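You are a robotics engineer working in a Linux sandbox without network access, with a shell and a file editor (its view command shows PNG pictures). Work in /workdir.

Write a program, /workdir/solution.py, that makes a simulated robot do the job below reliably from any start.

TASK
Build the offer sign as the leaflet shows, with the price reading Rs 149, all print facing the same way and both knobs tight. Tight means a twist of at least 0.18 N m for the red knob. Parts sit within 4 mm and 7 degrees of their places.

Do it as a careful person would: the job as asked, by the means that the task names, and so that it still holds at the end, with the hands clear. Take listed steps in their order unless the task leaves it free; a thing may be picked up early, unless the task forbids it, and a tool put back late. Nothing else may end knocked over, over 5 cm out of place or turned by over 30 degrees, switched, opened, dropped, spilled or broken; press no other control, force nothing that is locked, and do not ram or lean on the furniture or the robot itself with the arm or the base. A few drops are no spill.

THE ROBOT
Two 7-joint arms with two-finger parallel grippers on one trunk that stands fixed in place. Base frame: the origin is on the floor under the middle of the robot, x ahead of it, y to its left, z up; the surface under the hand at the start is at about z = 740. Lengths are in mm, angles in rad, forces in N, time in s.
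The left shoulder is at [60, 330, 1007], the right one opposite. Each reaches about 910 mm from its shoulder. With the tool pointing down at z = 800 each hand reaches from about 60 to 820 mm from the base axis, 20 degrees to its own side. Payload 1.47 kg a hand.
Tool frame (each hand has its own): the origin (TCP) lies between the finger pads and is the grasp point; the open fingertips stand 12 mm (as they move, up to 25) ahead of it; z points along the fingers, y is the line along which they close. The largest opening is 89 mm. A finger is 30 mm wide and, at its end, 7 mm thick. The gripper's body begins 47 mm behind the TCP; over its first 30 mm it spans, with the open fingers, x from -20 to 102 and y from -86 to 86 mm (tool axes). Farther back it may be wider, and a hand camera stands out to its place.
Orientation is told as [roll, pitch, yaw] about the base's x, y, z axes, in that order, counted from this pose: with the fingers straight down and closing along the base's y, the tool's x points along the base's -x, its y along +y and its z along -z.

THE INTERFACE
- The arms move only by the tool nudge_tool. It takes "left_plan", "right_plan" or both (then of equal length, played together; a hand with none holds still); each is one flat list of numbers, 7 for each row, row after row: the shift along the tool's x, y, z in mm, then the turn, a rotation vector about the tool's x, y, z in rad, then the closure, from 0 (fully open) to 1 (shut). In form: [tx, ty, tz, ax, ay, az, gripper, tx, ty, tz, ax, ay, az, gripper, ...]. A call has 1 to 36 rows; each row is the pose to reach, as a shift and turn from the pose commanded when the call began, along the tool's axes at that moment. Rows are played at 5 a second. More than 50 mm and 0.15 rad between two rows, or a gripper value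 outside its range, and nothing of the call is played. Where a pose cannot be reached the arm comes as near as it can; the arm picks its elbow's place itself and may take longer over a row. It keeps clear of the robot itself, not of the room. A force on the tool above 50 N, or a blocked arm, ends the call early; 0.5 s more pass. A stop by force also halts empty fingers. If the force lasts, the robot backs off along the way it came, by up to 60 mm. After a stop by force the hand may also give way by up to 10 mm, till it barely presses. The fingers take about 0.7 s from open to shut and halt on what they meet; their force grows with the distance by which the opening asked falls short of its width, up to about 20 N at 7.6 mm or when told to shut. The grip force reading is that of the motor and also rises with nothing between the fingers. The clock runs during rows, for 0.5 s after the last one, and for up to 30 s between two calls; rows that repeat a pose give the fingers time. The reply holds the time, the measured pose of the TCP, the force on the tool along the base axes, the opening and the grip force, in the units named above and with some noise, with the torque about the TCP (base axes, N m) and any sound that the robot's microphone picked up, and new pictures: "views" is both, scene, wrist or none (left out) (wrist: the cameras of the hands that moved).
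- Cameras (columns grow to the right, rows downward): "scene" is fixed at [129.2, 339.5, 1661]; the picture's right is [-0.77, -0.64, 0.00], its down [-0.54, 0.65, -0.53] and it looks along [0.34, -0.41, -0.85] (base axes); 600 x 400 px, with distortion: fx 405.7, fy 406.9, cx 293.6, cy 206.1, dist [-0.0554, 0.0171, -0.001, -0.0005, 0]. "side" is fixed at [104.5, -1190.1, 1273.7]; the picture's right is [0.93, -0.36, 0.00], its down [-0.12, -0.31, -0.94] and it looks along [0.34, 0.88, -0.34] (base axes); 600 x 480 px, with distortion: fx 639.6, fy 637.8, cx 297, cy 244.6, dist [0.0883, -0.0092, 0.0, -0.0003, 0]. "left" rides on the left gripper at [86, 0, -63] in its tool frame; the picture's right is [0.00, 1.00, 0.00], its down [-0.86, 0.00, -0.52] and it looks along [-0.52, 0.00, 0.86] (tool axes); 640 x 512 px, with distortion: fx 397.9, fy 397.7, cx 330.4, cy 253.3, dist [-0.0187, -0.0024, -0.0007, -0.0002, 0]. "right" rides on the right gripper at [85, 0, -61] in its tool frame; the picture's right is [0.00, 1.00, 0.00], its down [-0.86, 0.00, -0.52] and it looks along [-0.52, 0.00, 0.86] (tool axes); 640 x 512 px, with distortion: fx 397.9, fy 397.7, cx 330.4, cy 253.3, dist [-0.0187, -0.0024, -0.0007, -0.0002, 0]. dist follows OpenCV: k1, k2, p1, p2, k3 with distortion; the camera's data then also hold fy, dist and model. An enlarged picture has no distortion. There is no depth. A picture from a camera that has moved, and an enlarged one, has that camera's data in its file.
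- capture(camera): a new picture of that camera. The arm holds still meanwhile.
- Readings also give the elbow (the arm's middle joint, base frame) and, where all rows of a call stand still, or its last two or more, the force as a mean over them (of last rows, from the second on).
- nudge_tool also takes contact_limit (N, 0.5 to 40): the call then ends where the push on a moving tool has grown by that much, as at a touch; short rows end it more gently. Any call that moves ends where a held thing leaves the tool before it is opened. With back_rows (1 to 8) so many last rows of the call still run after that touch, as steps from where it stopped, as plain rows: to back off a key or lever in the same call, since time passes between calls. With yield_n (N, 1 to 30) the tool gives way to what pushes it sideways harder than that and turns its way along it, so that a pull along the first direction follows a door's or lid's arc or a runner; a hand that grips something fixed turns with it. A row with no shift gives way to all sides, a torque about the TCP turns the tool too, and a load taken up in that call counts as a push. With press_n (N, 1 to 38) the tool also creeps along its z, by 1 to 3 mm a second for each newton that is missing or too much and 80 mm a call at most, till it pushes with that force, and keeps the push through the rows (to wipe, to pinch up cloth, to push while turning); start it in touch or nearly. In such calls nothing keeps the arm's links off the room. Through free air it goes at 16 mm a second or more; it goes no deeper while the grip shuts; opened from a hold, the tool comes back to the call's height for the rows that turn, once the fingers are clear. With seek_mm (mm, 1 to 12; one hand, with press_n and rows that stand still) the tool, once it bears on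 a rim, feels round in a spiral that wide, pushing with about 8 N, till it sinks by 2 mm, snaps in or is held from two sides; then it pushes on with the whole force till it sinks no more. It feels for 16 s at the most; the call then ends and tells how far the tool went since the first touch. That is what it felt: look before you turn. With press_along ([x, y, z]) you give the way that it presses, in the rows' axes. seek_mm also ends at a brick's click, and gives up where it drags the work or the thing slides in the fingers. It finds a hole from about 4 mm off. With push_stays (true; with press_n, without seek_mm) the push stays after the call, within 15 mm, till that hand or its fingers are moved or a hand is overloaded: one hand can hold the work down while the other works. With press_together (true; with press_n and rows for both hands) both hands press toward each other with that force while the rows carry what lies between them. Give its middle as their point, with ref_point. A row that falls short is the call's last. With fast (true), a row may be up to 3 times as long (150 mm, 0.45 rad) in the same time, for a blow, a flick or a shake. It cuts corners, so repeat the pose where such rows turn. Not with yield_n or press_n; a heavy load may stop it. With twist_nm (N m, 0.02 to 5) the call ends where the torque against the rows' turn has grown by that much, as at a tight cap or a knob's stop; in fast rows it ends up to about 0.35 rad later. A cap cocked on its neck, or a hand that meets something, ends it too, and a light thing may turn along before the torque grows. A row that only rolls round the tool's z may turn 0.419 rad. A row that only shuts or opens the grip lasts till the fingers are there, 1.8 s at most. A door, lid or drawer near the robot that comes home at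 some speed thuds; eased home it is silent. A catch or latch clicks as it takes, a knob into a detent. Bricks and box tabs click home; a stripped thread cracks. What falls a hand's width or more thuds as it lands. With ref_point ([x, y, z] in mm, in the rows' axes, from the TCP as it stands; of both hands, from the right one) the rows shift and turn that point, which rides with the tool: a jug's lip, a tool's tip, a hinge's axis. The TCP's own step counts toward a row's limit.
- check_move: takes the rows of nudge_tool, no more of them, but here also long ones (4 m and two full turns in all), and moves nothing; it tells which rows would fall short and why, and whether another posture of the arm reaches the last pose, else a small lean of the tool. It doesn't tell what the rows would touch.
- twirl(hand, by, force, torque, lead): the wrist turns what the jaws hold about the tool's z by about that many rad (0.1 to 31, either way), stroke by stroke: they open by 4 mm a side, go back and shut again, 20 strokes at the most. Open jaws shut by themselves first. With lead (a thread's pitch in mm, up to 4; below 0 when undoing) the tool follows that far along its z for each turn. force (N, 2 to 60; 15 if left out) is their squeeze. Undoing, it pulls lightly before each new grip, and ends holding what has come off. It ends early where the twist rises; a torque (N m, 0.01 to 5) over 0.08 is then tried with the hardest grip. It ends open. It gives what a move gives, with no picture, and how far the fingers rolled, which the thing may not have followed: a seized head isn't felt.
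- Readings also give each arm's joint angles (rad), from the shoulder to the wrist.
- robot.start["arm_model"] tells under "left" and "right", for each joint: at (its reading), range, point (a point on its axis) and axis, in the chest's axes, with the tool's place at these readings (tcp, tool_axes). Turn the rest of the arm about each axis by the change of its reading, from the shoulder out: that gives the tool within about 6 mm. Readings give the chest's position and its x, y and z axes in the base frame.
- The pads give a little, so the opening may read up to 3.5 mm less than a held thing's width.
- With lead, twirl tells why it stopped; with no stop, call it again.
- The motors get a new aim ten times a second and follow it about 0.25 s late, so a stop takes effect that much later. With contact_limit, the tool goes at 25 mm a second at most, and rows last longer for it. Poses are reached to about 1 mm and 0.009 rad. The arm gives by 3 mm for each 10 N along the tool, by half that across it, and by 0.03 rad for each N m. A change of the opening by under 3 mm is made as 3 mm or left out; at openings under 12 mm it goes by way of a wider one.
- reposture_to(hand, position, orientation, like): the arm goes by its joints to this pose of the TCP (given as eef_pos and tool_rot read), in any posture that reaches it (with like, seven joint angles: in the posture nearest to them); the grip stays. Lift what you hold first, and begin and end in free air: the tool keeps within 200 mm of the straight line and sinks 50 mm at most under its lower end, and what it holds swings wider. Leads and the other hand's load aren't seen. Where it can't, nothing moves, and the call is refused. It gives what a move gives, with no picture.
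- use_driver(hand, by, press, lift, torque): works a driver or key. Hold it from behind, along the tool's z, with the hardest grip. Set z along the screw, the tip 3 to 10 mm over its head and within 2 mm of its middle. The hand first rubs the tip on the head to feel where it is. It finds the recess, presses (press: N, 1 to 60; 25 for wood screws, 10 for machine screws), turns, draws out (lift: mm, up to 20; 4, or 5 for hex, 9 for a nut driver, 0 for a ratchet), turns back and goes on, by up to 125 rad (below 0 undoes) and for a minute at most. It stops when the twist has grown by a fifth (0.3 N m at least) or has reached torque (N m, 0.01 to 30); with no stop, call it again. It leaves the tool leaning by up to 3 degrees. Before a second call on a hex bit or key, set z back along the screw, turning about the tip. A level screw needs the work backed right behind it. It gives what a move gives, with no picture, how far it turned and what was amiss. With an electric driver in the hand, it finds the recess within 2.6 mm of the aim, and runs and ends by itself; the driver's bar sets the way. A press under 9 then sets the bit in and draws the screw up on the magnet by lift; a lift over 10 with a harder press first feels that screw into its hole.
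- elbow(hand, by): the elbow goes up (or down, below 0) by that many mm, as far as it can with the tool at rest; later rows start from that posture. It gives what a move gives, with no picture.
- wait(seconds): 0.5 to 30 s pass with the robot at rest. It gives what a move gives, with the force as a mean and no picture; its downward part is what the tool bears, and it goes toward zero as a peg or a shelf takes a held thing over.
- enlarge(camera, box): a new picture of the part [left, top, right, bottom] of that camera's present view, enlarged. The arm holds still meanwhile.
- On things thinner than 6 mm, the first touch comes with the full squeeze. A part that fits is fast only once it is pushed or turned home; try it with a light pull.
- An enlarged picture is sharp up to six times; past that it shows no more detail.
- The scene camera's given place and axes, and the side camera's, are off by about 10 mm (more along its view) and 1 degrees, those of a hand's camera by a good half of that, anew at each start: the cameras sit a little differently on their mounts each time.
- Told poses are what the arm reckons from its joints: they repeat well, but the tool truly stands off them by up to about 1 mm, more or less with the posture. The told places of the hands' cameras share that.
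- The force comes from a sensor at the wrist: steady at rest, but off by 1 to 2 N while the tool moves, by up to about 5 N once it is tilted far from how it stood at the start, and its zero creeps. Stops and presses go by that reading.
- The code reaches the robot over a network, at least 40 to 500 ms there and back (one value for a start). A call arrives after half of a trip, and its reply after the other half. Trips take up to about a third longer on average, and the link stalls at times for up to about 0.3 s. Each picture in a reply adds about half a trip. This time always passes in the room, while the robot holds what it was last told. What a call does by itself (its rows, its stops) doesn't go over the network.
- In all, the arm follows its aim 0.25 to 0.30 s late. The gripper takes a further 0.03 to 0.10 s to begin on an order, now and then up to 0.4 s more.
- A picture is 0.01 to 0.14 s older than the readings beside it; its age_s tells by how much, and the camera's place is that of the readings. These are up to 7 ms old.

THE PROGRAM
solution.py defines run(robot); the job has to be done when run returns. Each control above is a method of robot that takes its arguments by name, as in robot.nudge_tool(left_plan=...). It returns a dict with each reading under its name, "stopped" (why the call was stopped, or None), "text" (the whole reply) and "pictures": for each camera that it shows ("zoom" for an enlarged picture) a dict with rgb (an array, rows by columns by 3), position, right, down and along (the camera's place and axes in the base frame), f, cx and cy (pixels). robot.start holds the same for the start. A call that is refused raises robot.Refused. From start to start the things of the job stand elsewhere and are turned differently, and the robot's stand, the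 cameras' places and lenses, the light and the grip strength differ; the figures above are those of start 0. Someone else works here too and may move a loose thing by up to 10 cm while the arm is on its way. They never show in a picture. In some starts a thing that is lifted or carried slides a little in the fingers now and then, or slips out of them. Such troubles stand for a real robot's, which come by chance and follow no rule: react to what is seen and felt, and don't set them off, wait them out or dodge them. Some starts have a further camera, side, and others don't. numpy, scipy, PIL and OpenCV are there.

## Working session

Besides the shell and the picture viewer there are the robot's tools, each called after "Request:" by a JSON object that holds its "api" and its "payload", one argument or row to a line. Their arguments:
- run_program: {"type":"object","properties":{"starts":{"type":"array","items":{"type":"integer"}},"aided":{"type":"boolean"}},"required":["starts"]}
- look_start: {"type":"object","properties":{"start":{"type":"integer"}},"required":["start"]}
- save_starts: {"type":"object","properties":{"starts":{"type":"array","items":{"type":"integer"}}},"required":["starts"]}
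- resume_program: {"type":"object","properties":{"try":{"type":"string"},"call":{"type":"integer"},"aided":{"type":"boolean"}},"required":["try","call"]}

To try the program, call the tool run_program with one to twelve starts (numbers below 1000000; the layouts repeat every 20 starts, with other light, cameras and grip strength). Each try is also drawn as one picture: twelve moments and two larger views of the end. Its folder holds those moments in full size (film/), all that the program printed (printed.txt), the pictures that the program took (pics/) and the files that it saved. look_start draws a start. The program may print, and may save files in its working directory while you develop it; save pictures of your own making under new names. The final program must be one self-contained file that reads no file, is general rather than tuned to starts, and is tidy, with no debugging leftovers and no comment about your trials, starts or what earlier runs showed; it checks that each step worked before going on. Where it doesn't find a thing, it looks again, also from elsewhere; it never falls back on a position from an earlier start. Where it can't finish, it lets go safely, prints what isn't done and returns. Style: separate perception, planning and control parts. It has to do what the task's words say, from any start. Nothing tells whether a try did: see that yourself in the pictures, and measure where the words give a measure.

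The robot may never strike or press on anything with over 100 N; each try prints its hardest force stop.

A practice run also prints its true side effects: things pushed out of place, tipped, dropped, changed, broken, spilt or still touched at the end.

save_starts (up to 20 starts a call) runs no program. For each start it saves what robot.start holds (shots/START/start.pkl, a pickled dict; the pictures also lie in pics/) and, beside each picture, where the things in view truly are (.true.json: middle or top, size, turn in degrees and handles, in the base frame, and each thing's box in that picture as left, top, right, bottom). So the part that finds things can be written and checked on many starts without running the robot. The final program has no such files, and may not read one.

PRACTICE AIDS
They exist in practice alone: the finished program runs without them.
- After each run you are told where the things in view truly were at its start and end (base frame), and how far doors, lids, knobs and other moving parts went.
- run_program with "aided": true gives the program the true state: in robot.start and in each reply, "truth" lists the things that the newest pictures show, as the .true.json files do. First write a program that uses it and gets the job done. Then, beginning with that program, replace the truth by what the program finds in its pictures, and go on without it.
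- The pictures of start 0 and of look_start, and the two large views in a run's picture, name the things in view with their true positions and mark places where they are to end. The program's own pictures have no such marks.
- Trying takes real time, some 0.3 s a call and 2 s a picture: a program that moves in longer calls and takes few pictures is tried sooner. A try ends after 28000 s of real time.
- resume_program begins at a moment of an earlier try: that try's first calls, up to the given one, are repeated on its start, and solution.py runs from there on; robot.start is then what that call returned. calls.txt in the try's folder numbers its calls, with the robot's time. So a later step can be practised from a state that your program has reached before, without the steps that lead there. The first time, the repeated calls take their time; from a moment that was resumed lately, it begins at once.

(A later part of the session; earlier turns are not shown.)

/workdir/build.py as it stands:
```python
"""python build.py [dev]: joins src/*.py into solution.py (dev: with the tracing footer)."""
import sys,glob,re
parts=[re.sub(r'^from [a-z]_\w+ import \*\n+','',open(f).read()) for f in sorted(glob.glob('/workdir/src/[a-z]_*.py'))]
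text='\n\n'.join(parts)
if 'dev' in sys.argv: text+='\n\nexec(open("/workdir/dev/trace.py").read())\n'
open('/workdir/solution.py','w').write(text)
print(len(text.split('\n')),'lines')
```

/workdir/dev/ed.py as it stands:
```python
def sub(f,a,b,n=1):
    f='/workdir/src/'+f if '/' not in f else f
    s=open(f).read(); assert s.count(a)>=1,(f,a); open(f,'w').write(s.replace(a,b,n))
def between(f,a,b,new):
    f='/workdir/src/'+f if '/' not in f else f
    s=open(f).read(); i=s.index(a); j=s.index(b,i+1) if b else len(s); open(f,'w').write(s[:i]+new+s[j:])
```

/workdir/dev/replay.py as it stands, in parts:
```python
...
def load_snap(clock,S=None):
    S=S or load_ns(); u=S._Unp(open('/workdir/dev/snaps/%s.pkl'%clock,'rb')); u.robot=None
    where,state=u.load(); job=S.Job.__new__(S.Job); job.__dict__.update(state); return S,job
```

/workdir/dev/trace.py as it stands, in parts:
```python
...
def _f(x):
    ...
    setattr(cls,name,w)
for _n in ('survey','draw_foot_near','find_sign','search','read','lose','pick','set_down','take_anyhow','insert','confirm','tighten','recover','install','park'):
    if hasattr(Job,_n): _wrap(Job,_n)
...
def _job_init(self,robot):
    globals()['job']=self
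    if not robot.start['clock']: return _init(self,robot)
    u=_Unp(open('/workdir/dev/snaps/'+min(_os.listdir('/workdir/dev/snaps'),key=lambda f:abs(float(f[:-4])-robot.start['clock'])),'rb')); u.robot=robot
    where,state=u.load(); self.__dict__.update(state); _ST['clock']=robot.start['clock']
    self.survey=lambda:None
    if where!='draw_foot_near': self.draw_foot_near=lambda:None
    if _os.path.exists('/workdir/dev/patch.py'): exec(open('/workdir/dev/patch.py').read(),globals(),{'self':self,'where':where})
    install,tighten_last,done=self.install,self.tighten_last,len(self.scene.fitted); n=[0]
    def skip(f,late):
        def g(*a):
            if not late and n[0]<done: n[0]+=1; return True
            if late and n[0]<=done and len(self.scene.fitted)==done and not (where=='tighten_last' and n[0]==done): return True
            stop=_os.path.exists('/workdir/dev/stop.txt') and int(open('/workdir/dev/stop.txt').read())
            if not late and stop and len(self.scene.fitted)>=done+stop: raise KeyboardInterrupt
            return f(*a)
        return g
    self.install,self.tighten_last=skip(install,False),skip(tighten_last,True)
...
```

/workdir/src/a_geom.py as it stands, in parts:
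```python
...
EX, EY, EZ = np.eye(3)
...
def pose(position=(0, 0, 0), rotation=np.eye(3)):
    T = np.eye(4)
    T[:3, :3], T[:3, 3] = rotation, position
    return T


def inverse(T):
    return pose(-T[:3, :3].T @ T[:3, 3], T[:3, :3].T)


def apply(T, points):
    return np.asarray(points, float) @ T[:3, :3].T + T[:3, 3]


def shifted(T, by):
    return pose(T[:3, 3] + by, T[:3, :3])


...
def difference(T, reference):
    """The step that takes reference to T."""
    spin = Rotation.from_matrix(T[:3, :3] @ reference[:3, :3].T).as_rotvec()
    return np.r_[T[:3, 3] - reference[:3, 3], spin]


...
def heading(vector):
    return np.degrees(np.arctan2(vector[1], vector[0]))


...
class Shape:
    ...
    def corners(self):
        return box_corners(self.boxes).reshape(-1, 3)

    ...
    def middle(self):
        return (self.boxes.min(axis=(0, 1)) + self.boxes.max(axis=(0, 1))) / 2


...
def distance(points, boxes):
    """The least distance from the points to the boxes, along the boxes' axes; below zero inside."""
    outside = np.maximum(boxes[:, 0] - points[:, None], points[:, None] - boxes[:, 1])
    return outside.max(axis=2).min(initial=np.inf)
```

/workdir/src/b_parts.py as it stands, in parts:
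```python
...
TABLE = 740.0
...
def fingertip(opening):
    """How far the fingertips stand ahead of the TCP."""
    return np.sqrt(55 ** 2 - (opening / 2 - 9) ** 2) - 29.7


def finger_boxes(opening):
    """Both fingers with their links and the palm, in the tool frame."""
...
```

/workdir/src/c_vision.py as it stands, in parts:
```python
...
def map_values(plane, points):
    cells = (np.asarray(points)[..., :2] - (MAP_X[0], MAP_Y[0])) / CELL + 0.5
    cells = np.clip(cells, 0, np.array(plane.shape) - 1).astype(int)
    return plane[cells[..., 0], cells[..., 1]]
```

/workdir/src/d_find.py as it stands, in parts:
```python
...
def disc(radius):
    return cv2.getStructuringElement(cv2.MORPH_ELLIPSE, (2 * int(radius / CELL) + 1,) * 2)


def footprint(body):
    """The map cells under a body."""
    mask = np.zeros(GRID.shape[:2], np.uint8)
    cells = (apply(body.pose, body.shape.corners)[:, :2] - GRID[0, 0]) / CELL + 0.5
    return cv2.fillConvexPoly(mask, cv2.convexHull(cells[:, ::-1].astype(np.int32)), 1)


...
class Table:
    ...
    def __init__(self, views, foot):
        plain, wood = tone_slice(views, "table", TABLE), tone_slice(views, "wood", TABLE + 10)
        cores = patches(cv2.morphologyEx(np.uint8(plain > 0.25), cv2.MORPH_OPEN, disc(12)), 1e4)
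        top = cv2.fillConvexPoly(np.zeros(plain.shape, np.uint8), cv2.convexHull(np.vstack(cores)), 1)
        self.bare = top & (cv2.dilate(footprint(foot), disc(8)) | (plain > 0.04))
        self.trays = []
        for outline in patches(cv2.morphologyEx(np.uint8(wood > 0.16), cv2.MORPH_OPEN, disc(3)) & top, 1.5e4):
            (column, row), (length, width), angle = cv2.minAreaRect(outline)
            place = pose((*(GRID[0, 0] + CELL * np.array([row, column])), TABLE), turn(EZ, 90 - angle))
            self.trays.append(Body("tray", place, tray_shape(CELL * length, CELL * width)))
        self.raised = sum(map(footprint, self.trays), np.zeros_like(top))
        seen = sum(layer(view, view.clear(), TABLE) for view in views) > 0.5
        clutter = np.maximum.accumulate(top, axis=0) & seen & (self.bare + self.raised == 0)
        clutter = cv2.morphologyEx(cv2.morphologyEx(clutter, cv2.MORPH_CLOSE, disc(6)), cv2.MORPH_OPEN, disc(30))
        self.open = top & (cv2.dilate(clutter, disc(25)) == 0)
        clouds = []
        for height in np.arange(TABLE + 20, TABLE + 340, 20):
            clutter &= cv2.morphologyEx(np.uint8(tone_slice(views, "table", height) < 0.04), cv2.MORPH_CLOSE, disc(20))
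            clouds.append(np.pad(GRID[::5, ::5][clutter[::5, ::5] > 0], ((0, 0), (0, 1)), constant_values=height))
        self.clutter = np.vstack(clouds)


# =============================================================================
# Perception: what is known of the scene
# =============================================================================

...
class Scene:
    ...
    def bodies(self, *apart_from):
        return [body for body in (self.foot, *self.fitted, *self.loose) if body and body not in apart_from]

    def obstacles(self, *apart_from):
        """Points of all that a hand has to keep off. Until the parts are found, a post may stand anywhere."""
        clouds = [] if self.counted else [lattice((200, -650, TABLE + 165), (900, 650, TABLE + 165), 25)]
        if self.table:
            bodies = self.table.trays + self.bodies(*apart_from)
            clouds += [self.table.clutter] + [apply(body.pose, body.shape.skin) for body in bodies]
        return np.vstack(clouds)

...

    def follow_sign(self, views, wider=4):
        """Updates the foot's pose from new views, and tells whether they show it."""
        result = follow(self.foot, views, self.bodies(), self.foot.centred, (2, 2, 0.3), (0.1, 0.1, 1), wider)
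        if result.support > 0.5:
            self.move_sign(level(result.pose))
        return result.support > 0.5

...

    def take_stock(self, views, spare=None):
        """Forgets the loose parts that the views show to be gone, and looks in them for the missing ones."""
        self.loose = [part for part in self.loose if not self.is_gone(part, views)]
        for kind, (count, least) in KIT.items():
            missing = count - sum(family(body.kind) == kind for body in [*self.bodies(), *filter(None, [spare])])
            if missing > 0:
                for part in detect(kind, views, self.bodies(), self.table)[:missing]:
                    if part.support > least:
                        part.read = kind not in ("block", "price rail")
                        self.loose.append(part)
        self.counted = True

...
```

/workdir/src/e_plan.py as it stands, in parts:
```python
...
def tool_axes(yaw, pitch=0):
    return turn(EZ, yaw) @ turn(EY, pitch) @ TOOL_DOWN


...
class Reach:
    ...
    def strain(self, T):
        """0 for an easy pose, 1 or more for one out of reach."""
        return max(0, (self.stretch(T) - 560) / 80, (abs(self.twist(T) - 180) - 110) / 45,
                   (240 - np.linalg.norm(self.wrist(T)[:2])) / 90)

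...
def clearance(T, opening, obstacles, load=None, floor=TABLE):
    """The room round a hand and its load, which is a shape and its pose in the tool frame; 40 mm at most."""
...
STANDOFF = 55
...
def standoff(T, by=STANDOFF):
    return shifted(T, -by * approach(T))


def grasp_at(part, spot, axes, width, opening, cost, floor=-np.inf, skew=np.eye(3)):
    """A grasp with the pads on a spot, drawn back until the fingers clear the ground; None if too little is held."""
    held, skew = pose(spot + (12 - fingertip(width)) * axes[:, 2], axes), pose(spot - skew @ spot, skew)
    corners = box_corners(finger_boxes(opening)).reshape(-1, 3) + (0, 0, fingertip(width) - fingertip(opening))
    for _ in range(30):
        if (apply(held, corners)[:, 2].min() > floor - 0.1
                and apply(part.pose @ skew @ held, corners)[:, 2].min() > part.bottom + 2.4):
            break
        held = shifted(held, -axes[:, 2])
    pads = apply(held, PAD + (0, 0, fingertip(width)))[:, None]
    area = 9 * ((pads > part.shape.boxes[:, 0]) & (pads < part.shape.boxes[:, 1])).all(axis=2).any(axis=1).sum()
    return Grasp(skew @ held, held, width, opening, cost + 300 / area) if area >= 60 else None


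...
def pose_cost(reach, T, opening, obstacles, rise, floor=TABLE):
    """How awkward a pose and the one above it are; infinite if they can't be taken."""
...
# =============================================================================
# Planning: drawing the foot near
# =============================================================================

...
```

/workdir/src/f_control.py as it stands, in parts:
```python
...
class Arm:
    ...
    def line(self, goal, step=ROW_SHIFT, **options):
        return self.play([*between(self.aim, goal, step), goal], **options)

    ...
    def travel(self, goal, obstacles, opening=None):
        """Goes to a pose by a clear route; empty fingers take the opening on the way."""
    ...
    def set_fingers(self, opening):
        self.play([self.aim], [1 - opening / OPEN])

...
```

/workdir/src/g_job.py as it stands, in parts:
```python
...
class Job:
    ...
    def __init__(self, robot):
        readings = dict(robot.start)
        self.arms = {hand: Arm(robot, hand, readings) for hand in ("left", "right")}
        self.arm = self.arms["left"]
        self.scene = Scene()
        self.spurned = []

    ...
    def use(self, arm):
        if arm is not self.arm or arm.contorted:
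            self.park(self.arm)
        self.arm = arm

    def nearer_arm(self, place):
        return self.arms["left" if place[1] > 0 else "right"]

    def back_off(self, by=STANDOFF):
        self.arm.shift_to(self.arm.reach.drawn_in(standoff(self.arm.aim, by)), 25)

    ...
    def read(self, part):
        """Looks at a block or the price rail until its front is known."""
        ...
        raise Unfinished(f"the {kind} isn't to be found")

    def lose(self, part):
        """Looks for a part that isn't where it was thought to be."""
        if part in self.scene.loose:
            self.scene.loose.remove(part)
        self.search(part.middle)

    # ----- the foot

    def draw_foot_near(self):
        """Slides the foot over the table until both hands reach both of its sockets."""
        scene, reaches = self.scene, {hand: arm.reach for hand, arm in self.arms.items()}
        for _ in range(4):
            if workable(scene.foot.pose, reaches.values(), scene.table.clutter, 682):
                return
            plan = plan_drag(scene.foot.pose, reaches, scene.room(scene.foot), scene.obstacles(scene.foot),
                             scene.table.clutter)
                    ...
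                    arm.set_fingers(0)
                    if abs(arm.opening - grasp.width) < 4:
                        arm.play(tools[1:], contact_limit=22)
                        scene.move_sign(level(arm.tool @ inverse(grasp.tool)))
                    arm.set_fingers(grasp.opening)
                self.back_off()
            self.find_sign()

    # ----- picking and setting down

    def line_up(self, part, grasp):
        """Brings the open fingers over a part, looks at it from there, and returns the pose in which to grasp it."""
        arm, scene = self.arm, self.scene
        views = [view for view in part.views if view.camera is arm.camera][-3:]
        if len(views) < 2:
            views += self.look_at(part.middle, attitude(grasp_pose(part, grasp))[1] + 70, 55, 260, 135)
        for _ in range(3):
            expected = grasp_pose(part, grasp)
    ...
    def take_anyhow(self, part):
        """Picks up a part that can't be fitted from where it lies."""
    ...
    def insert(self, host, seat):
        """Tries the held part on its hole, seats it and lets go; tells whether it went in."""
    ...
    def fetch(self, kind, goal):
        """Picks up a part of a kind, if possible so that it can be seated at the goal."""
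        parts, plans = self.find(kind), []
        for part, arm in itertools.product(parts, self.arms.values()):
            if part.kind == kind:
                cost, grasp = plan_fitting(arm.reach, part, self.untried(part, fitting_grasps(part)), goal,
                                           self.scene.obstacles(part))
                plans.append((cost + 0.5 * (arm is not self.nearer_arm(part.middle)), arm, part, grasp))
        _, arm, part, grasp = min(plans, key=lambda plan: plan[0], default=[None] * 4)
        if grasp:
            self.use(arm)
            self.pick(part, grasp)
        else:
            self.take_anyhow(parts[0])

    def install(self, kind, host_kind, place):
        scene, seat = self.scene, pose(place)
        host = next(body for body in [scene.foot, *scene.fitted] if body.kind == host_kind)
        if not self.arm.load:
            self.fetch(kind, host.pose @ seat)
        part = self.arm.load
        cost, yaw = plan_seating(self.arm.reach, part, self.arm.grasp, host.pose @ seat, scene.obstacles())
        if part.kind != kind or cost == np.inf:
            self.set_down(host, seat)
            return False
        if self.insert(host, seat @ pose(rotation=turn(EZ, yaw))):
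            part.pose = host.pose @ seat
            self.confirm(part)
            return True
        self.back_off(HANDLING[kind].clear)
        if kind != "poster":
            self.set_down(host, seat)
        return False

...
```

```bash
cd /workdir; cat src/c_vision.py
```

```text
from b_parts import *

# =============================================================================
# Perception: pictures
# =============================================================================


def ramp(values, low, high):
    return np.clip((values - low) / (high - low), 0, 1)


class Camera:
    """A hand's camera: its told place on the tool, how far it sits off that, and how it shows the table's colour."""

    def __init__(self, picture, tool):
        axes = Rotation.from_matrix(np.c_[picture["right"], picture["down"], picture["along"]])
        self.mount = inverse(tool) @ pose(picture["position"], axes.as_matrix())
        self.error = np.eye(4)
        self.table_colour = None


class View:
    """One picture, without distortion, and what rode on the hand when it was taken."""

    def __init__(self, picture, camera, tool, opening, load=None):
        self.camera, self.tool, self.load = camera, tool, load
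        self.screens = [(None, tool, finger_boxes(opening))] + ([(load, load.pose, load.shape.boxes)] if load else [])
        self.focal, self.centre = picture["f"], np.array([picture["cx"], picture["cy"]])
        rgb = np.ascontiguousarray(picture["rgb"])
        if "dist" in picture:
            lens = np.array([[self.focal, 0, picture["cx"]], [0, picture["fy"], picture["cy"]], [0, 0, 1]])
            ideal = lens.copy()
            ideal[1, 1] = self.focal
            rgb = cv2.undistort(rgb, lens, np.array(picture["dist"], float), None, ideal)
        self.image = cv2.GaussianBlur(rgb.astype(np.float32), (0, 0), 0.8)
        self.told = tool @ camera.mount
        self.tones = {}

    @property
    def pose(self):
        return self.told @ self.camera.error

    def project(self, points):
        """Pixels of base-frame points, and whether each lies in the picture."""
        local = apply(inverse(self.pose), points)
        pixels = self.centre + self.focal * local[..., :2] / np.maximum(local[..., 2:], 1)
        inside = (pixels > 4) & (pixels < np.array(self.image.shape[1::-1]) - 5)
        return pixels, inside.all(axis=-1) & (local[..., 2] > 30)

    def hides(self, points, others, target):
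        """Which base-frame points lie behind the fingers, what they hold, or other bodies."""
        eye, result = self.pose[:3, 3], np.zeros(len(points), bool)
        for body, T, boxes in self.screens + [(body, body.pose, body.shape.boxes) for body in others]:
            if body is not target:
                back = inverse(T)
                result |= hidden(apply(back, points), apply(back, eye), boxes, -0.8)
        return result

    def clear(self):
        """The part of the picture that the fingers and their load leave free."""
        if "clear" not in self.tones:
            mask = np.ones(self.image.shape[:2], np.float32)
            for _, T, boxes in self.screens:
                for corners in box_corners(boxes + [[-2], [2]]):
                    pixels = np.clip(self.project(apply(T, corners))[0], -3e3, 3e3)
                    cv2.fillConvexPoly(mask, cv2.convexHull(pixels.astype(np.int32)), 0)
            self.tones["clear"] = mask
        return self.tones["clear"]

    def tone(self, name):
        """How much each pixel looks like a material, from 0 to 1."""
        if name not in self.tones:
            self.tones[name] = tone_map(self.image, self.camera.table_colour, name).astype(np.float32)
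        return self.tones[name]


def sample(image, pixels):
    pixels = pixels.astype(np.float32)
    return cv2.remap(image, pixels[..., 0], pixels[..., 1], cv2.INTER_LINEAR, borderMode=cv2.BORDER_REPLICATE)


def chroma(colours):
    """Greenness, warmth and brightness, all as logarithms."""
    red, green, blue = np.moveaxis(np.log(colours + 12), -1, 0)
    return green - (red + blue) / 2, red - blue, (red + green + blue) / 3


def table_colour(views):
    """The commonest colour among the greenish greys of some pictures."""
    colours = np.concatenate([view.image[::6, ::6][view.clear()[::6, ::6] > 0] for view in views])
    green, warm, bright = chroma(colours)
    plain = (np.abs(warm + 0.1) < 0.4) & (bright > np.log(55))
    return np.median(colours[plain & (green > np.percentile(green[plain], 50))], axis=0)


def tone_map(image, table, name):
    green, warm, bright = (value - reference for value, reference in zip(chroma(image), chroma(table)))
    if name == "yellow":
        return ramp(green, 0.05, 0.12) * ramp(warm, 0.15, 0.35) * ramp(3 * green - warm, -0.3, -0.15)
    if name == "red":
        return ramp(-green, 0.2, 0.32) * ramp(warm, 0.35, 0.55)
    if name == "wood":
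        return ramp(warm, 0.28, 0.4) * ramp(-np.abs(green + 0.04), -0.16, -0.1)
    green = green - 0.04 * ramp(image.mean(axis=2), 205, 235)
    if name == "table":
        return ramp(-np.abs(green), -0.07, -0.03) * ramp(-np.abs(warm), -0.32, -0.2) * ramp(bright, -1.1, -0.9)
    grey = ramp(-green, 0.03, 0.065) * ramp(green, -0.25, -0.17) * ramp(-warm, -0.42, -0.3)
    if name == "dark":
        return grey * ramp(-bright, -0.3, -0.1)
    if name == "black":
        return ramp(-bright, 0.3, 0.55) * ramp(-warm, -0.32, -0.2) * np.maximum(grey, ramp(-bright, 0.8, 1.0))
    return grey * ramp(bright, -0.5, -0.1)


# =============================================================================
# Perception: fitting a part's edges to pictures
# =============================================================================


def visible_edges(shape, eye, stride=1):
    """Edge points that an eye in the part's frame sees, their directions, their outward sides,
    and which of them lie on the outline."""
    edges = shape.edges[::stride]
    points, along, first, second, radius = edges[:, :3], edges[:, 3:6], edges[:, 6:9], edges[:, 9:12], edges[:, 12:13]
    rays = unit(points - eye)
    facing = [(normal * rays).sum(axis=1) < -0.02 for normal in (first, second)]
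    rim = facing[0] ^ facing[1]
    outward = unit(np.cross(along, rays))
    outward *= np.where((outward * (first + second)).sum(axis=1) < 0, -1, 1)[:, None]
    lift = np.where(rim[:, None], outward, unit(first + second))
    points = points + np.abs(radius) * lift
    seen = np.where(radius[:, 0] < 0, rim, facing[0] | facing[1])
    seen &= ~hidden(points + (0.3 + 0.5 * np.maximum(radius, 0)) * lift - 0.3 * rays, eye, shape.boxes, 0.1)
    rim &= ~hidden(points + 1.5 * outward + 400 * rays, eye, shape.boxes, 0)
    return points[seen], along[seen], outward[seen], rim[seen]


class Edges:
    """A body's edges as one view should show them, and what the picture holds across each."""

    def __init__(self, view, body, T, others, spacing):
        camera = view.pose
        self.view, self.shape = view, body.shape
        self.scale = view.focal / np.linalg.norm(apply(T, body.shape.middle) - camera[:3, 3])
        stride = int(np.ceil(spacing / self.scale))
        points, along, outward, rim = visible_edges(body.shape, apply(inverse(T), camera[:3, 3]), stride)
        points = apply(T, points)
        pixels, keep = view.project(points)
        keep &= ~view.hides(points, others, body)
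        self.pixels, self.rim, points = pixels[keep], rim[keep], points[keep]
        local = apply(inverse(camera), points)
        along, outward = (v[keep] @ T[:3, :3].T @ camera[:3, :3] for v in (along, outward))
        along, outward = (v[:, :2] * local[:, 2:] - local[:, :2] * v[:, 2:] for v in (along, outward))
        self.normals = unit(along[:, ::-1] * (1, -1))
        self.normals *= np.where((self.normals * outward).sum(axis=1) < 0, -1, 1)[:, None]
        pull = np.c_[self.normals, -(self.normals * local[:, :2]).sum(axis=1) / local[:, 2]]
        pull = (view.focal / local[:, 2:] * pull) @ camera[:3, :3].T
        self.slopes = np.c_[pull, np.cross(points, pull)]

    def __len__(self):
        return len(self.pixels)

    def across(self, image, reach):
        lines = self.pixels[:, None] + np.arange(-reach, reach + 1)[:, None] * self.normals[:, None]
        along = 1.5 * self.normals[:, None, ::-1] * (1, -1)
        return sum(sample(image, lines + k * along) for k in (-1, 0, 1)) / 3

    def steps(self, reach):
        """The picture's slope across each edge, and the strength of its peaks from 0 to 1."""
        colours = self.across(self.view.image, reach + 1)
        slope = np.linalg.norm(colours[:, 2:] - colours[:, :-2], axis=2)
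        contrast = slope / (colours[:, 1:-1].mean(axis=2) + 30)
        peaks = np.zeros(slope.shape, bool)
        peaks[:, 1:-1] = (slope[:, 1:-1] >= slope[:, 2:]) & (slope[:, 1:-1] > slope[:, :-2])
        return slope, peaks * contrast ** 2 / (contrast ** 2 + 0.1 ** 2)

    def nearest(self, reach):
        """The offset in pixels and the strength of the picture's edge next to each point."""
        slope, strength = self.steps(reach + 1)
        offsets, rows = np.arange(-reach - 1, reach + 2), np.arange(len(self))
        best = np.clip((strength * np.exp(-2 * (offsets / reach) ** 2)).argmax(axis=1), 1, 2 * reach + 1)
        before, at, after = (slope[rows, best + k] for k in (-1, 0, 1))
        fraction = np.clip(0.5 * (before - after) / np.minimum(before - 2 * at + after, -1e-6), -0.5, 0.5)
        return offsets[best] + fraction, strength[rows, best]

    def merits(self, reach):
        """A function of blur: how well each point would sit at each offset, by edges and by colour."""
        strength = self.steps(reach)[1] * np.where(self.rim, 1.0, 0.5)[:, None]
        if self.shape.tone:
            drop = -np.gradient(self.across(self.view.tone(self.shape.tone), reach), axis=1)
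            strength = 0.6 * strength + 1.5 * self.rim[:, None] * drop

        def blurred(blur):
            table = gaussian_filter1d(strength, blur, axis=1, mode="constant") * 2.5 * blur
            return np.clip(table, -0.5, 1.2 if self.shape.tone else 0.8)
        return blurred


def search(body, views, freedom, others, start, size, random):
    """The best pose within about `size` times the freedom, by narrowing random trials."""
    T = twisted(body.pose, freedom @ start)
    sets = [edges for edges in (Edges(view, body, T, others, 6) for view in views) if len(edges) > 3]
    if not sets:
        return start
    slopes = [edges.slopes @ freedom for edges in sets]
    reaches = [int(np.clip(2.5 * size * np.linalg.norm(slope, axis=1).max(), 4, 80)) for slope in slopes]
    merits = [edges.merits(reach) for edges, reach in zip(sets, reaches)]
    trials = size * random.standard_normal((1500, 6))
    for fineness in (7, 12, 20, 32):
        trials[0] = 0
        total = -0.004 * sum(map(len, sets)) * ((start + trials) ** 2).sum(axis=1)
        for slope, reach, merit in zip(slopes, reaches, merits):
            columns = np.clip(slope @ trials.T + reach + 0.5, 0, 2 * reach).astype(np.intp)
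            total += np.take_along_axis(merit(max(0.9, reach / fineness)), columns, axis=1).sum(axis=0)
        best = trials[np.argsort(-total)[:30]]
        scatter = (best - best.mean(axis=0)) / np.sqrt(len(best))
        noise = 0.6 * random.standard_normal((900, 30)) @ scatter + 0.03 * size * random.standard_normal((900, 6))
        trials = np.vstack([best[:1], best, best[np.arange(900) % 30 // 2] + noise])
    return start + best[:3].mean(axis=0)


def faces(view, T):
    """Whether a view looks at the front of a part with this pose."""
    return unit(view.pose[:3, 3] - T[:3, 3]) @ T[:3, 1] < -0.2


def colour_match(body, T, views, others):
    """How well the views show a body's own colour where it would be, from 0 to 1. The hand shades what it holds."""
    tone, points = body.shape.marks or (body.shape.tone, body.shape.core)
    points, values = apply(T, points), []
    for view in views:
        if view.load is not body and (body.kind != "poster" or faces(view, T)):
            pixels, inside = view.project(points)
            values.extend(sample(view.tone(tone), pixels[None])[0][inside & ~view.hides(points, others, body)])
    return ramp(np.mean([0.65, *values]), 0.2, 0.65)


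@dataclass
class Fit:
    """A pose; for each view the share and the count of its edge points; and how well the views fix it."""
    pose: np.ndarray
    shares: list
    counts: list
    colour: float
    information: np.ndarray

    @property
    def support(self):
        return self.colour * np.dot(self.shares, self.counts) / (sum(self.counts) + 10)

    @property
    def evidence(self):
        """Edge points borne out, less those that are missing."""
        return np.dot(self.colour * np.array(self.shares) - 0.45, self.counts)


def fit(body, views, freedom, others=(), rounds=(1.0, 0.35)):
    """Fits a body to the views. Each view may be off a little, as the arm's readings are."""
    random, state = np.random.default_rng(0), np.zeros(6)
    for size in rounds:
        state = search(body, views, freedom, others, state, size, random)
    play = spread(pose(body.middle), 0.4, 0.1)
    offsets = np.zeros((len(views), 6))
    for width in (2.0, 1.4, 1.0, 0.8):
        T = twisted(body.pose, freedom @ state)
        normal, right, terms, shares, counts = np.eye(6), -state, [], [], []
        for view, offset in zip(views, offsets):
            edges = Edges(view, body, twisted(T, play @ offset), others, 3)
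            tolerance = width * max(1.0, 0.25 * edges.scale)
            misses, strength = edges.nearest(int(2 * tolerance + 1)) if len(edges) else np.zeros((2, 0))
            weights = 0.3 * strength / (1 + (misses / tolerance) ** 2) ** 2 / tolerance ** 2
            shared, own = edges.slopes @ freedom, edges.slopes @ play
            misses_before = misses + own @ offset
            solver = np.linalg.solve(np.eye(6) + own.T * weights @ own, own.T * weights)
            weighed = shared.T * weights - (shared.T * weights @ own) @ solver
            normal, right = normal + weighed @ shared, right + weighed @ misses_before
            terms.append((solver, misses_before, shared))
            worth = np.where(edges.rim, 1.0, 0.4)
            hits = ramp(strength, 0.15, 0.5) * ramp(-np.abs(misses) / tolerance, -2.0, -1.0)
            shares.append(hits @ worth / max(worth.sum(), 1))
            counts.append(worth.sum())
        step = np.linalg.solve(normal, right)
        offsets = [solver @ (misses - shared @ step) for solver, misses, shared in terms]
        state = state + step
    back = np.linalg.inv(freedom)
    T = twisted(body.pose, freedom @ state)
    return Fit(T, shares, counts, colour_match(body, T, views, others), back.T @ (normal - np.eye(6)) @ back)


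def follow(body, views, others, frame, shifts, turns, wider=4):
    """Fits a body where it is thought to be, or further off if the pictures clearly say so."""
    near = fit(body, views, spread(frame, shifts, turns), others, (0.6,))
    shifts, turns = (np.where(np.greater_equal(sizes, 1), wider, 1) * sizes for sizes in (shifts, turns))
    far = fit(body, views, spread(frame, shifts, turns), others)
    return far if far.evidence > near.evidence + 0.03 * sum(near.counts) + 2 else near


# =============================================================================
# Perception: maps of the table
# =============================================================================

CELL = 2.5
MAP_X, MAP_Y = np.arange(200, 1040, CELL), np.arange(-680, 680, CELL)
GRID = np.stack(np.meshgrid(MAP_X, MAP_Y, indexing="ij"), axis=-1)


def layer(view, image, height):
    """A picture drawn onto a level plane."""
    corner = np.array([[0, CELL, MAP_X[0]], [CELL, 0, MAP_Y[0]], [0, 0, height], [0, 0, 1]])
    lens = np.array([[view.focal, 0, view.centre[0]], [0, view.focal, view.centre[1]], [0, 0, 1]])
    mapping = lens @ inverse(view.pose)[:3] @ corner
    drawn = cv2.warpPerspective(image, mapping, GRID.shape[1::-1], flags=cv2.INTER_LINEAR | cv2.WARP_INVERSE_MAP)
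    ahead = (GRID - view.pose[:2, 3]) @ view.pose[:2, 2] + (height - view.pose[2, 3]) * view.pose[2, 2] > 0
    return drawn * (ahead if drawn.ndim == 2 else ahead[..., None])


def tone_slice(views, tone, height):
    """How much the views agree that a material fills each cell of a level plane."""
    seen = sum(layer(view, view.clear(), height) for view in views)
    votes = sum(layer(view, view.clear() * view.tone(tone), height) for view in views)
    return (votes / (seen + 0.1)) ** 2


def rectangle_kernel(length, width, yaw, border):
    """Weights that average over a turned rectangle, less its surroundings."""
    reach = int((np.hypot(length, width) / 2 + border) / CELL) + 1
    x, y = np.mgrid[-reach:reach + 1, -reach:reach + 1] * CELL
    c, s = np.cos(np.radians(yaw)), np.sin(np.radians(yaw))
    outside = np.maximum(np.abs(c * x + s * y) - length / 2, np.abs(c * y - s * x) - width / 2)
    inner, outer = ramp(-outside, -1, 1), ramp(outside, 1, 3) * ramp(-outside, -border - 1, -border + 1)
    return (inner / inner.sum() - outer / outer.sum()).astype(np.float32)


def peaks(scores, least, apart, most):
    """The cells of a map's highest peaks."""
    scores, found = scores.copy(), []
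    while len(found) < most and scores.max() > least:
        cell = np.unravel_index(scores.argmax(), scores.shape)
        found.append(cell)
        cv2.circle(scores, (int(cell[1]), int(cell[0])), int(apart / CELL), -1, -1)
    return found


def rectangles(plane, length, width, least, most):
    """Places and headings at which a map shows a rectangle."""
    rows, columns = np.nonzero(plane > least)
    if not len(rows):
        return []
    crop = np.s_[max(rows.min() - 8, 0):rows.max() + 9, max(columns.min() - 8, 0):columns.max() + 9]
    yaws = np.arange(0, 180, 5 if length > 100 else 15 if length > width else 180)
    scores = np.array([cv2.filter2D(plane[crop], -1, rectangle_kernel(length, width, yaw, 10),
                                    borderType=cv2.BORDER_CONSTANT) for yaw in yaws])
    cells = peaks(scores.max(axis=0), least, 0.45 * length + 6, most)
    return [(GRID[crop][cell], yaws[scores[:, cell[0], cell[1]].argmax()]) for cell in cells]


def map_values(plane, points):
    cells = (np.asarray(points)[..., :2] - (MAP_X[0], MAP_Y[0])) / CELL + 0.5
    cells = np.clip(cells, 0, np.array(plane.shape) - 1).astype(int)
    return plane[cells[..., 0], cells[..., 1]]
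```

```bash
cd /workdir; python - <<'E'
import sys; sys.path.insert(0,'dev')
from ed import *
sub('e_plan.py','''        if (apply(held, corners)[:, 2].min() > floor - 0.1
''','''        if (apply(held, corners)[:, 2].min() > floor - 0.1
                and distance(apply(inverse(held), part.shape.skin), finger_boxes(opening)[-1:]) > 4
''')
sub('e_plan.py','''# Planning: drawing the foot near
''','''# Planning: drawing things near
''')
s=open('src/e_plan.py').read()
s+='''

def plan_pull(reach, tray, obstacles):
    """Where a hand can pinch the near rim of a tray, and the shift that draws the tray a little nearer; or None."""
    toward = apply(inverse(tray.pose), reach.shoulder)
    outward = max((EX, EY, -EX, -EY), key=lambda way: way @ toward)
    rim = ((tray.shape.corners @ outward).max() - 2) * outward + (8.5 + fingertip(4)) * EZ
    shift = 30 * tray.pose[:3, :3] @ outward
    for aside, yaw in itertools.product((0, 40, -40, 80, -80), (90, -90)):
        tool = tray.pose @ pose(rim + aside * np.cross(EZ, outward), tool_axes(heading(outward) + yaw))
        if all(pose_cost(reach, T, 36, obstacles, STANDOFF) < 3 for T in (tool, shifted(tool, shift))):
            return tool, shift
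    return None
'''
open('src/e_plan.py','w').write(s)
sub('d_find.py','''        self.clutter = np.vstack(clouds)
''','''        self.clutter = np.vstack(clouds)

    def tray_under(self, part):
        trays = (tray for tray in self.trays if map_values(cv2.dilate(footprint(tray), disc(15)), part.middle))
        return next(trays, None) if part.bottom > TABLE + 2.5 else None
''')
sub('d_find.py','''    def follow_sign(self''','''    def move_tray(self, tray, shift):
        for body in [*(part for part in self.loose if self.table.tray_under(part) is tray), tray]:
            body.pose, body.views = shifted(body.pose, shift), []
        self.table.raised |= footprint(tray)

    def follow_sign(self''')
sub('d_find.py','def take_stock(self, views, spare=None):','def take_stock(self, views):')
sub('d_find.py','for body in [*self.bodies(), *filter(None, [spare])])','for body in self.bodies())')
sub('g_job.py','''    # ----- the foot
''','''    # ----- drawing things near
''')
sub('g_job.py','''    # ----- picking and setting down
''','''    def draw_tray_near(self, part):
        """Pulls the tray of a part that lies too far off a little nearer, once at most; tells whether it tried."""
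        scene, arm = self.scene, self.nearer_arm(part.middle)
        tray, far = scene.table.tray_under(part), np.linalg.norm((part.middle - arm.reach.shoulder)[:2]) > 690
        plan = far and tray and tray not in self.pulled and plan_pull(arm.reach, tray, scene.obstacles())
        if not plan:
            return False
        tool, shift = plan
        self.use(arm)
        arm.travel(standoff(tool), scene.obstacles(), 36)
        if not arm.line(tool, contact_limit=5):
            arm.set_fingers(0)
            if not arm.empty:
                self.pulled.append(tray)
                arm.line(shifted(tool, shift), 10, contact_limit=10)
                scene.move_tray(tray, difference(arm.tool, tool)[:3] * (1, 1, 0))
            arm.set_fingers(36)
        self.back_off()
        return True

    # ----- picking and setting down
''')
sub('g_job.py','self.spurned = []','self.spurned, self.pulled = [], []')
sub('g_job.py','''        else:
            self.take_anyhow(parts[0])''','''        elif not self.draw_tray_near(parts[0]):
            self.take_anyhow(parts[0])''')
sub('g_job.py','''        part = self.arm.load
        cost, yaw''','''        part = self.arm.load
        if not part:
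            return False
        cost, yaw''')
sub('dev/trace.py',"'install','park')","'install','park','draw_tray_near')")
sub('dev/trace.py',"self.survey=lambda:None","self.survey=lambda:None; self.pulled=getattr(self,'pulled',[])")
E
cat dev/snap.py; python dev/snap.py 029_start61 706; python build.py dev
```

```text
"""snap.py run call[,call..]: saves the job's state at the top-level action that begins after that many calls"""
import sys; sys.path.insert(0,'/workdir/dev')
from replay import *
calls=[int(a) for a in sys.argv[2].split(',')]; os.makedirs('/workdir/dev/snaps',exist_ok=True); done=set()
def hook(S):
    keys={id(v):k for k,v in S.SHAPES.items()}
    class P(pickle.Pickler):
        def persistent_id(s,o):
            if isinstance(o,S.View): o.tones={}
            return 'robot' if isinstance(o,S._Rec) else keys.get(id(o))
    for name in ('install','tighten_last','draw_foot_near'):
        def w(self,*a,fn=getattr(S.Job,name),name=name):
            n=len(S._LOG)
            if n in calls and n not in done:
                done.add(n); self.arm.readings['pictures']={}; f='/workdir/dev/snaps/%.1f.pkl'%S._ST['clock']
                P(open(f,'wb')).dump((name,{k:v for k,v in self.__dict__.items() if not callable(v)})); print(sys.argv[1],n,name,f)
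            return fn(self,*a)
        setattr(S.Job,name,w)
replay(sys.argv[1],max(calls),old=True,hook=hook)
029_start61 706 install /workdir/dev/snaps/1268.7.pkl
1269s take_anyhow !! the poster can't be grasped
2229 lines
```

Request:
{"api": "resume_program", "payload": {
  "try": "029_start61",
  "call": 706
}}

```text
start 61: the program ran to its end; ended at 1272 s after 1 calls; force stops 0; side effects: none; picture: runs/030_start61/film.png
truly, at the start (base frame, mm): sign foot middle [686.0, -22.0, 757.0], turned -130.0 degrees; sign post middle [567.0, 193.0, 824.0], turned -91.0 degrees; sign post middle [637.0, 193.0, 824.0], turned -91.0 degrees; red price rail middle [659.0, 341.0, 763.0], turned 13.0 degrees; rupee price block middle [628.0, -305.0, 781.0], turned -91.0 degrees; one price block middle [704.0, -231.0, 781.0], turned -91.0 degrees; four price block middle [702.0, -375.0, 781.0], turned -91.0 degrees; nine price block middle [629.0, -230.0, 781.0], turned -91.0 degrees; black top rail middle [637.0, 263.0, 768.0], turned -1.0 degrees; offer poster middle [775.0, -304.0, 781.0], turned -91.0 degrees; red knob middle [572.0, -261.0, 754.0], turned 89.0 degrees; red knob middle [570.0, -341.0, 754.0], turned 89.0 degrees; seven price block middle [627.0, -377.0, 781.0], turned -91.0 degrees; five price block middle [703.0, -303.0, 781.0], turned -91.0 degrees; price block tray middle [668.0, -303.0, 752.0], turned -91.0 degrees; sign frame tray middle [637.0, 268.0, 754.0], turned -91.0 degrees
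truly, at the end (base frame, mm): sign foot middle [554.0, -24.0, 757.0], turned -109.0 degrees; sign post middle [522.0, -119.0, 830.0], turned 67.0 degrees; sign post middle [586.0, 70.0, 830.0], turned 158.0 degrees; red price rail middle [554.0, -25.0, 815.0], turned -109.0 degrees; rupee price block middle [573.0, 32.0, 846.0], turned -108.0 degrees; one price block middle [559.0, -6.0, 846.0], turned -108.0 degrees; four price block middle [548.0, -43.0, 846.0], turned -108.0 degrees; nine price block middle [534.0, -83.0, 846.0], turned -109.0 degrees; black top rail middle [553.0, -25.0, 900.0], turned -109.0 degrees; offer poster middle [775.0, -304.0, 781.0], turned -91.0 degrees; red knob middle [522.0, -119.0, 905.0], turned 129.0 degrees; red knob middle [586.0, 70.0, 905.0], turned 134.0 degrees; seven price block middle [627.0, -377.0, 781.0], turned -91.0 degrees
1269s take_anyhow !! the poster can't be grasped
Stopped, as the poster can't be grasped. Not done: fit the poster, check the sign.
sim 1272s cpu 0s calls 1
```

```bash
cd /workdir; cat runs/030_start61/trace.txt | tail -8; cat dev/replay.py; cat > /tmp/t.py <<'E'
import sys; sys.path.insert(0,'/workdir/dev')
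from replay import *
S,job=load_snap('1268.7') if True else None
E
```

```text
 1269 #0 p0 install poster top rail [0,0,10]
 1269 #0 p0  draw_tray_near poster@[773.2, -304.4, 779.5] y-90 l3
 1269 #0 p0  take_anyhow poster@[773.2, -304.4, 779.5] y-90 l3
 1269 #0 p0   !! Unfinished the poster can't be grasped
 1269 #0 p0 park right
"""replay(run, upto, old): runs the current src (or the run's own sol.py) against recorded replies; returns the module."""
import os,sys,pickle,glob,re,cv2,numpy as np
os.environ['REPLAY']='1'
class End(BaseException): pass
def load_ns(text=None):
    text=text or '\n\n'.join(re.sub(r'^from [a-z]_\w+ import \*\n+','',open(f).read()) for f in sorted(glob.glob('/workdir/src/[a-z]_*.py')))+'\n\nexec(open("/workdir/dev/trace.py").read())\n'
    name='sol_%d'%os.getpid(); open('/tmp/%s.py'%name,'w').write(text); sys.dont_write_bytecode=True
    sys.path.insert(0,'/tmp'); sys.modules.pop(name,None); import importlib; importlib.invalidate_caches(); S=__import__(name); os.remove('/tmp/%s.py'%name); return S
def replay(d,upto=10**9,S=None,old=False,hook=None):
    if not os.path.isdir(d): d=sorted(glob.glob('/workdir/runs/*'+d))[-1]
    start,log=pickle.load(open(d+'/rec.pkl','rb')); S=S or load_ns(old and open(d+'/sol.py').read())
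    if hook: hook(S)
    class R:
        class Refused(Exception): pass
        i=0
        def __getattr__(s,n):
            def c(**k):
                if s.i>=min(upto,len(log)): raise End
                m,_,q=log[s.i]; s.i+=1
                if m!=n: print('diverged at',s.i,m,n); raise End
                return {**q,'pictures':{a:{**p,'rgb':cv2.imdecode(p['rgb'],1)} for a,p in q['pictures'].items()}}
            return c
    r=R(); r.start=start; S.job=S.Job(S._Rec(r))
    try: S.job.build()
    except End: pass
    except S.Unfinished as e: print('unfinished',e)
    return S
def load_snap(clock,S=None):
    S=S or load_ns(); u=S._Unp(open('/workdir/dev/snaps/%s.pkl'%clock,'rb')); u.robot=None
    where,state=u.load(); job=S.Job.__new__(S.Job); job.__dict__.update(state); return S,job
```

```bash
cd /workdir; cat > /tmp/t.py <<'E'
import sys; sys.path.insert(0,'/workdir/dev')
from replay import *
S,job=load_snap('1268.7')
sc=job.scene
for t in sc.table.trays: print(S._f(t), t.shape.corners.max(0))
p=[b for b in sc.loose if b.kind=='poster'][0]; print(p.bottom, sc.table.tray_under(p))
tr=min(sc.table.trays,key=lambda t:t.middle[1])
print(S.plan_pull(job.arms['right'].reach,tr,sc.obstacles()))
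E
python /tmp/t.py 2>&1 | cut -c1-200 | head -30
```

```text
tray@[667.8, -301.3, 751.0] y88 l0 [111.64730072 135.64679146  14.        ]
tray@[636.2, 266.2, 751.0] y0 l0 [136.25 111.25  14.  ]
743.6811433735887 Body(kind='tray', pose=array([[   0.0227214 ,   -0.99974184,    0.        ,  667.75367737],
       [   0.99974184,    0.0227214 ,    0.        , -301.34094238],
       [   0.        ,    0.        ,    1.        ,  740.        ],
       [   0.        ,    0.        ,    0.        ,    1.        ]]), shape=<sol_6042.Shape object at 0x7f9ffcbbeea0>, views=[], support=0.0, read=False)
None
```

```bash
cd /workdir; cat >> /tmp/t.py <<'E'
globals().update({k:v for k,v in vars(S).items() if not k.startswith('__')})
reach=job.arms['right'].reach; ob=sc.obstacles()
outward=EY; rim=((tr.shape.corners @ outward).max() - 2) * outward + (8.5 + fingertip(4)) * EZ
for yaw in (90,-90):
    T=tr.pose@pose(rim,tool_axes(heading(outward)+yaw)); print(np.round(T,1)[:3].tolist(),reach.strain(T),clearance(T,36,ob),clearance(T,36,sc.table.clutter),clearance(standoff(T,30),36,ob))
print([S._f(b) for b in sc.loose])
E
python /tmp/t.py 2>&1 | cut -c1-300 | tail -3
```

```text
[[0.0, 1.0, 0.0, 534.1], [1.0, -0.0, 0.0, -298.3], [0.0, 0.0, -1.0, 773.4]] 0 8.794086922941233 8.794086922941233 24.79408692294128
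[[-0.0, -1.0, 0.0, 534.1], [-1.0, 0.0, 0.0, -298.3], [0.0, 0.0, -1.0, 773.4]] 0 8.794086922941233 8.794086922941233 24.79408692294128
['poster@[773.2, -304.4, 779.5] y-90 l3', '5@[703.4, -303.7, 781.3] y-91 l0', 'block@[626.8, -377.5, 781.8] y88 l0']
```

```bash
cd /workdir; python - <<'E'
import sys; sys.path.insert(0,'dev')
from ed import *
sub('d_find.py','bodies = self.table.trays + self.bodies(*apart_from)','bodies = [body for body in self.table.trays + self.bodies() if body not in apart_from]')
sub('g_job.py','plan_pull(arm.reach, tray, scene.obstacles())','plan_pull(arm.reach, tray, scene.obstacles(tray))')
E
python build.py dev
```

```text
2229 lines
```

Request:
{"api": "resume_program", "payload": {
  "try": "029_start61",
  "call": 706
}}

```text
start 61: the program ran to its end; ended at 1337 s after 44 calls; force stops 0; side effects: none; picture: runs/031_start61/film.png
truly, at the start (base frame, mm): sign foot middle [686.0, -22.0, 757.0], turned -130.0 degrees; sign post middle [567.0, 193.0, 824.0], turned -91.0 degrees; sign post middle [637.0, 193.0, 824.0], turned -91.0 degrees; red price rail middle [659.0, 341.0, 763.0], turned 13.0 degrees; rupee price block middle [628.0, -305.0, 781.0], turned -91.0 degrees; one price block middle [704.0, -231.0, 781.0], turned -91.0 degrees; four price block middle [702.0, -375.0, 781.0], turned -91.0 degrees; nine price block middle [629.0, -230.0, 781.0], turned -91.0 degrees; black top rail middle [637.0, 263.0, 768.0], turned -1.0 degrees; offer poster middle [775.0, -304.0, 781.0], turned -91.0 degrees; red knob middle [572.0, -261.0, 754.0], turned 89.0 degrees; red knob middle [570.0, -341.0, 754.0], turned 89.0 degrees; seven price block middle [627.0, -377.0, 781.0], turned -91.0 degrees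; five price block middle [703.0, -303.0, 781.0], turned -91.0 degrees; price block tray middle [668.0, -303.0, 752.0], turned -91.0 degrees; sign frame tray middle [637.0, 268.0, 754.0], turned -91.0 degrees
truly, at the end (base frame, mm): sign foot middle [554.0, -24.0, 757.0], turned -109.0 degrees; sign post middle [522.0, -119.0, 830.0], turned 67.0 degrees; sign post middle [586.0, 70.0, 830.0], turned 158.0 degrees; red price rail middle [554.0, -25.0, 815.0], turned -109.0 degrees; rupee price block middle [572.0, 32.0, 846.0], turned -108.0 degrees; one price block middle [559.0, -6.0, 846.0], turned -108.0 degrees; four price block middle [548.0, -43.0, 846.0], turned -108.0 degrees; nine price block middle [534.0, -83.0, 846.0], turned -108.0 degrees; black top rail middle [553.0, -25.0, 900.0], turned -109.0 degrees; offer poster middle [554.0, -24.0, 932.0], turned -108.0 degrees; red knob middle [522.0, -119.0, 905.0], turned 129.0 degrees; red knob middle [586.0, 70.0, 905.0], turned 134.0 degrees; seven price block middle [594.0, -376.0, 781.0], turned -91.0 degrees
The sign is built.
sim 1337s cpu 3s calls 44
```

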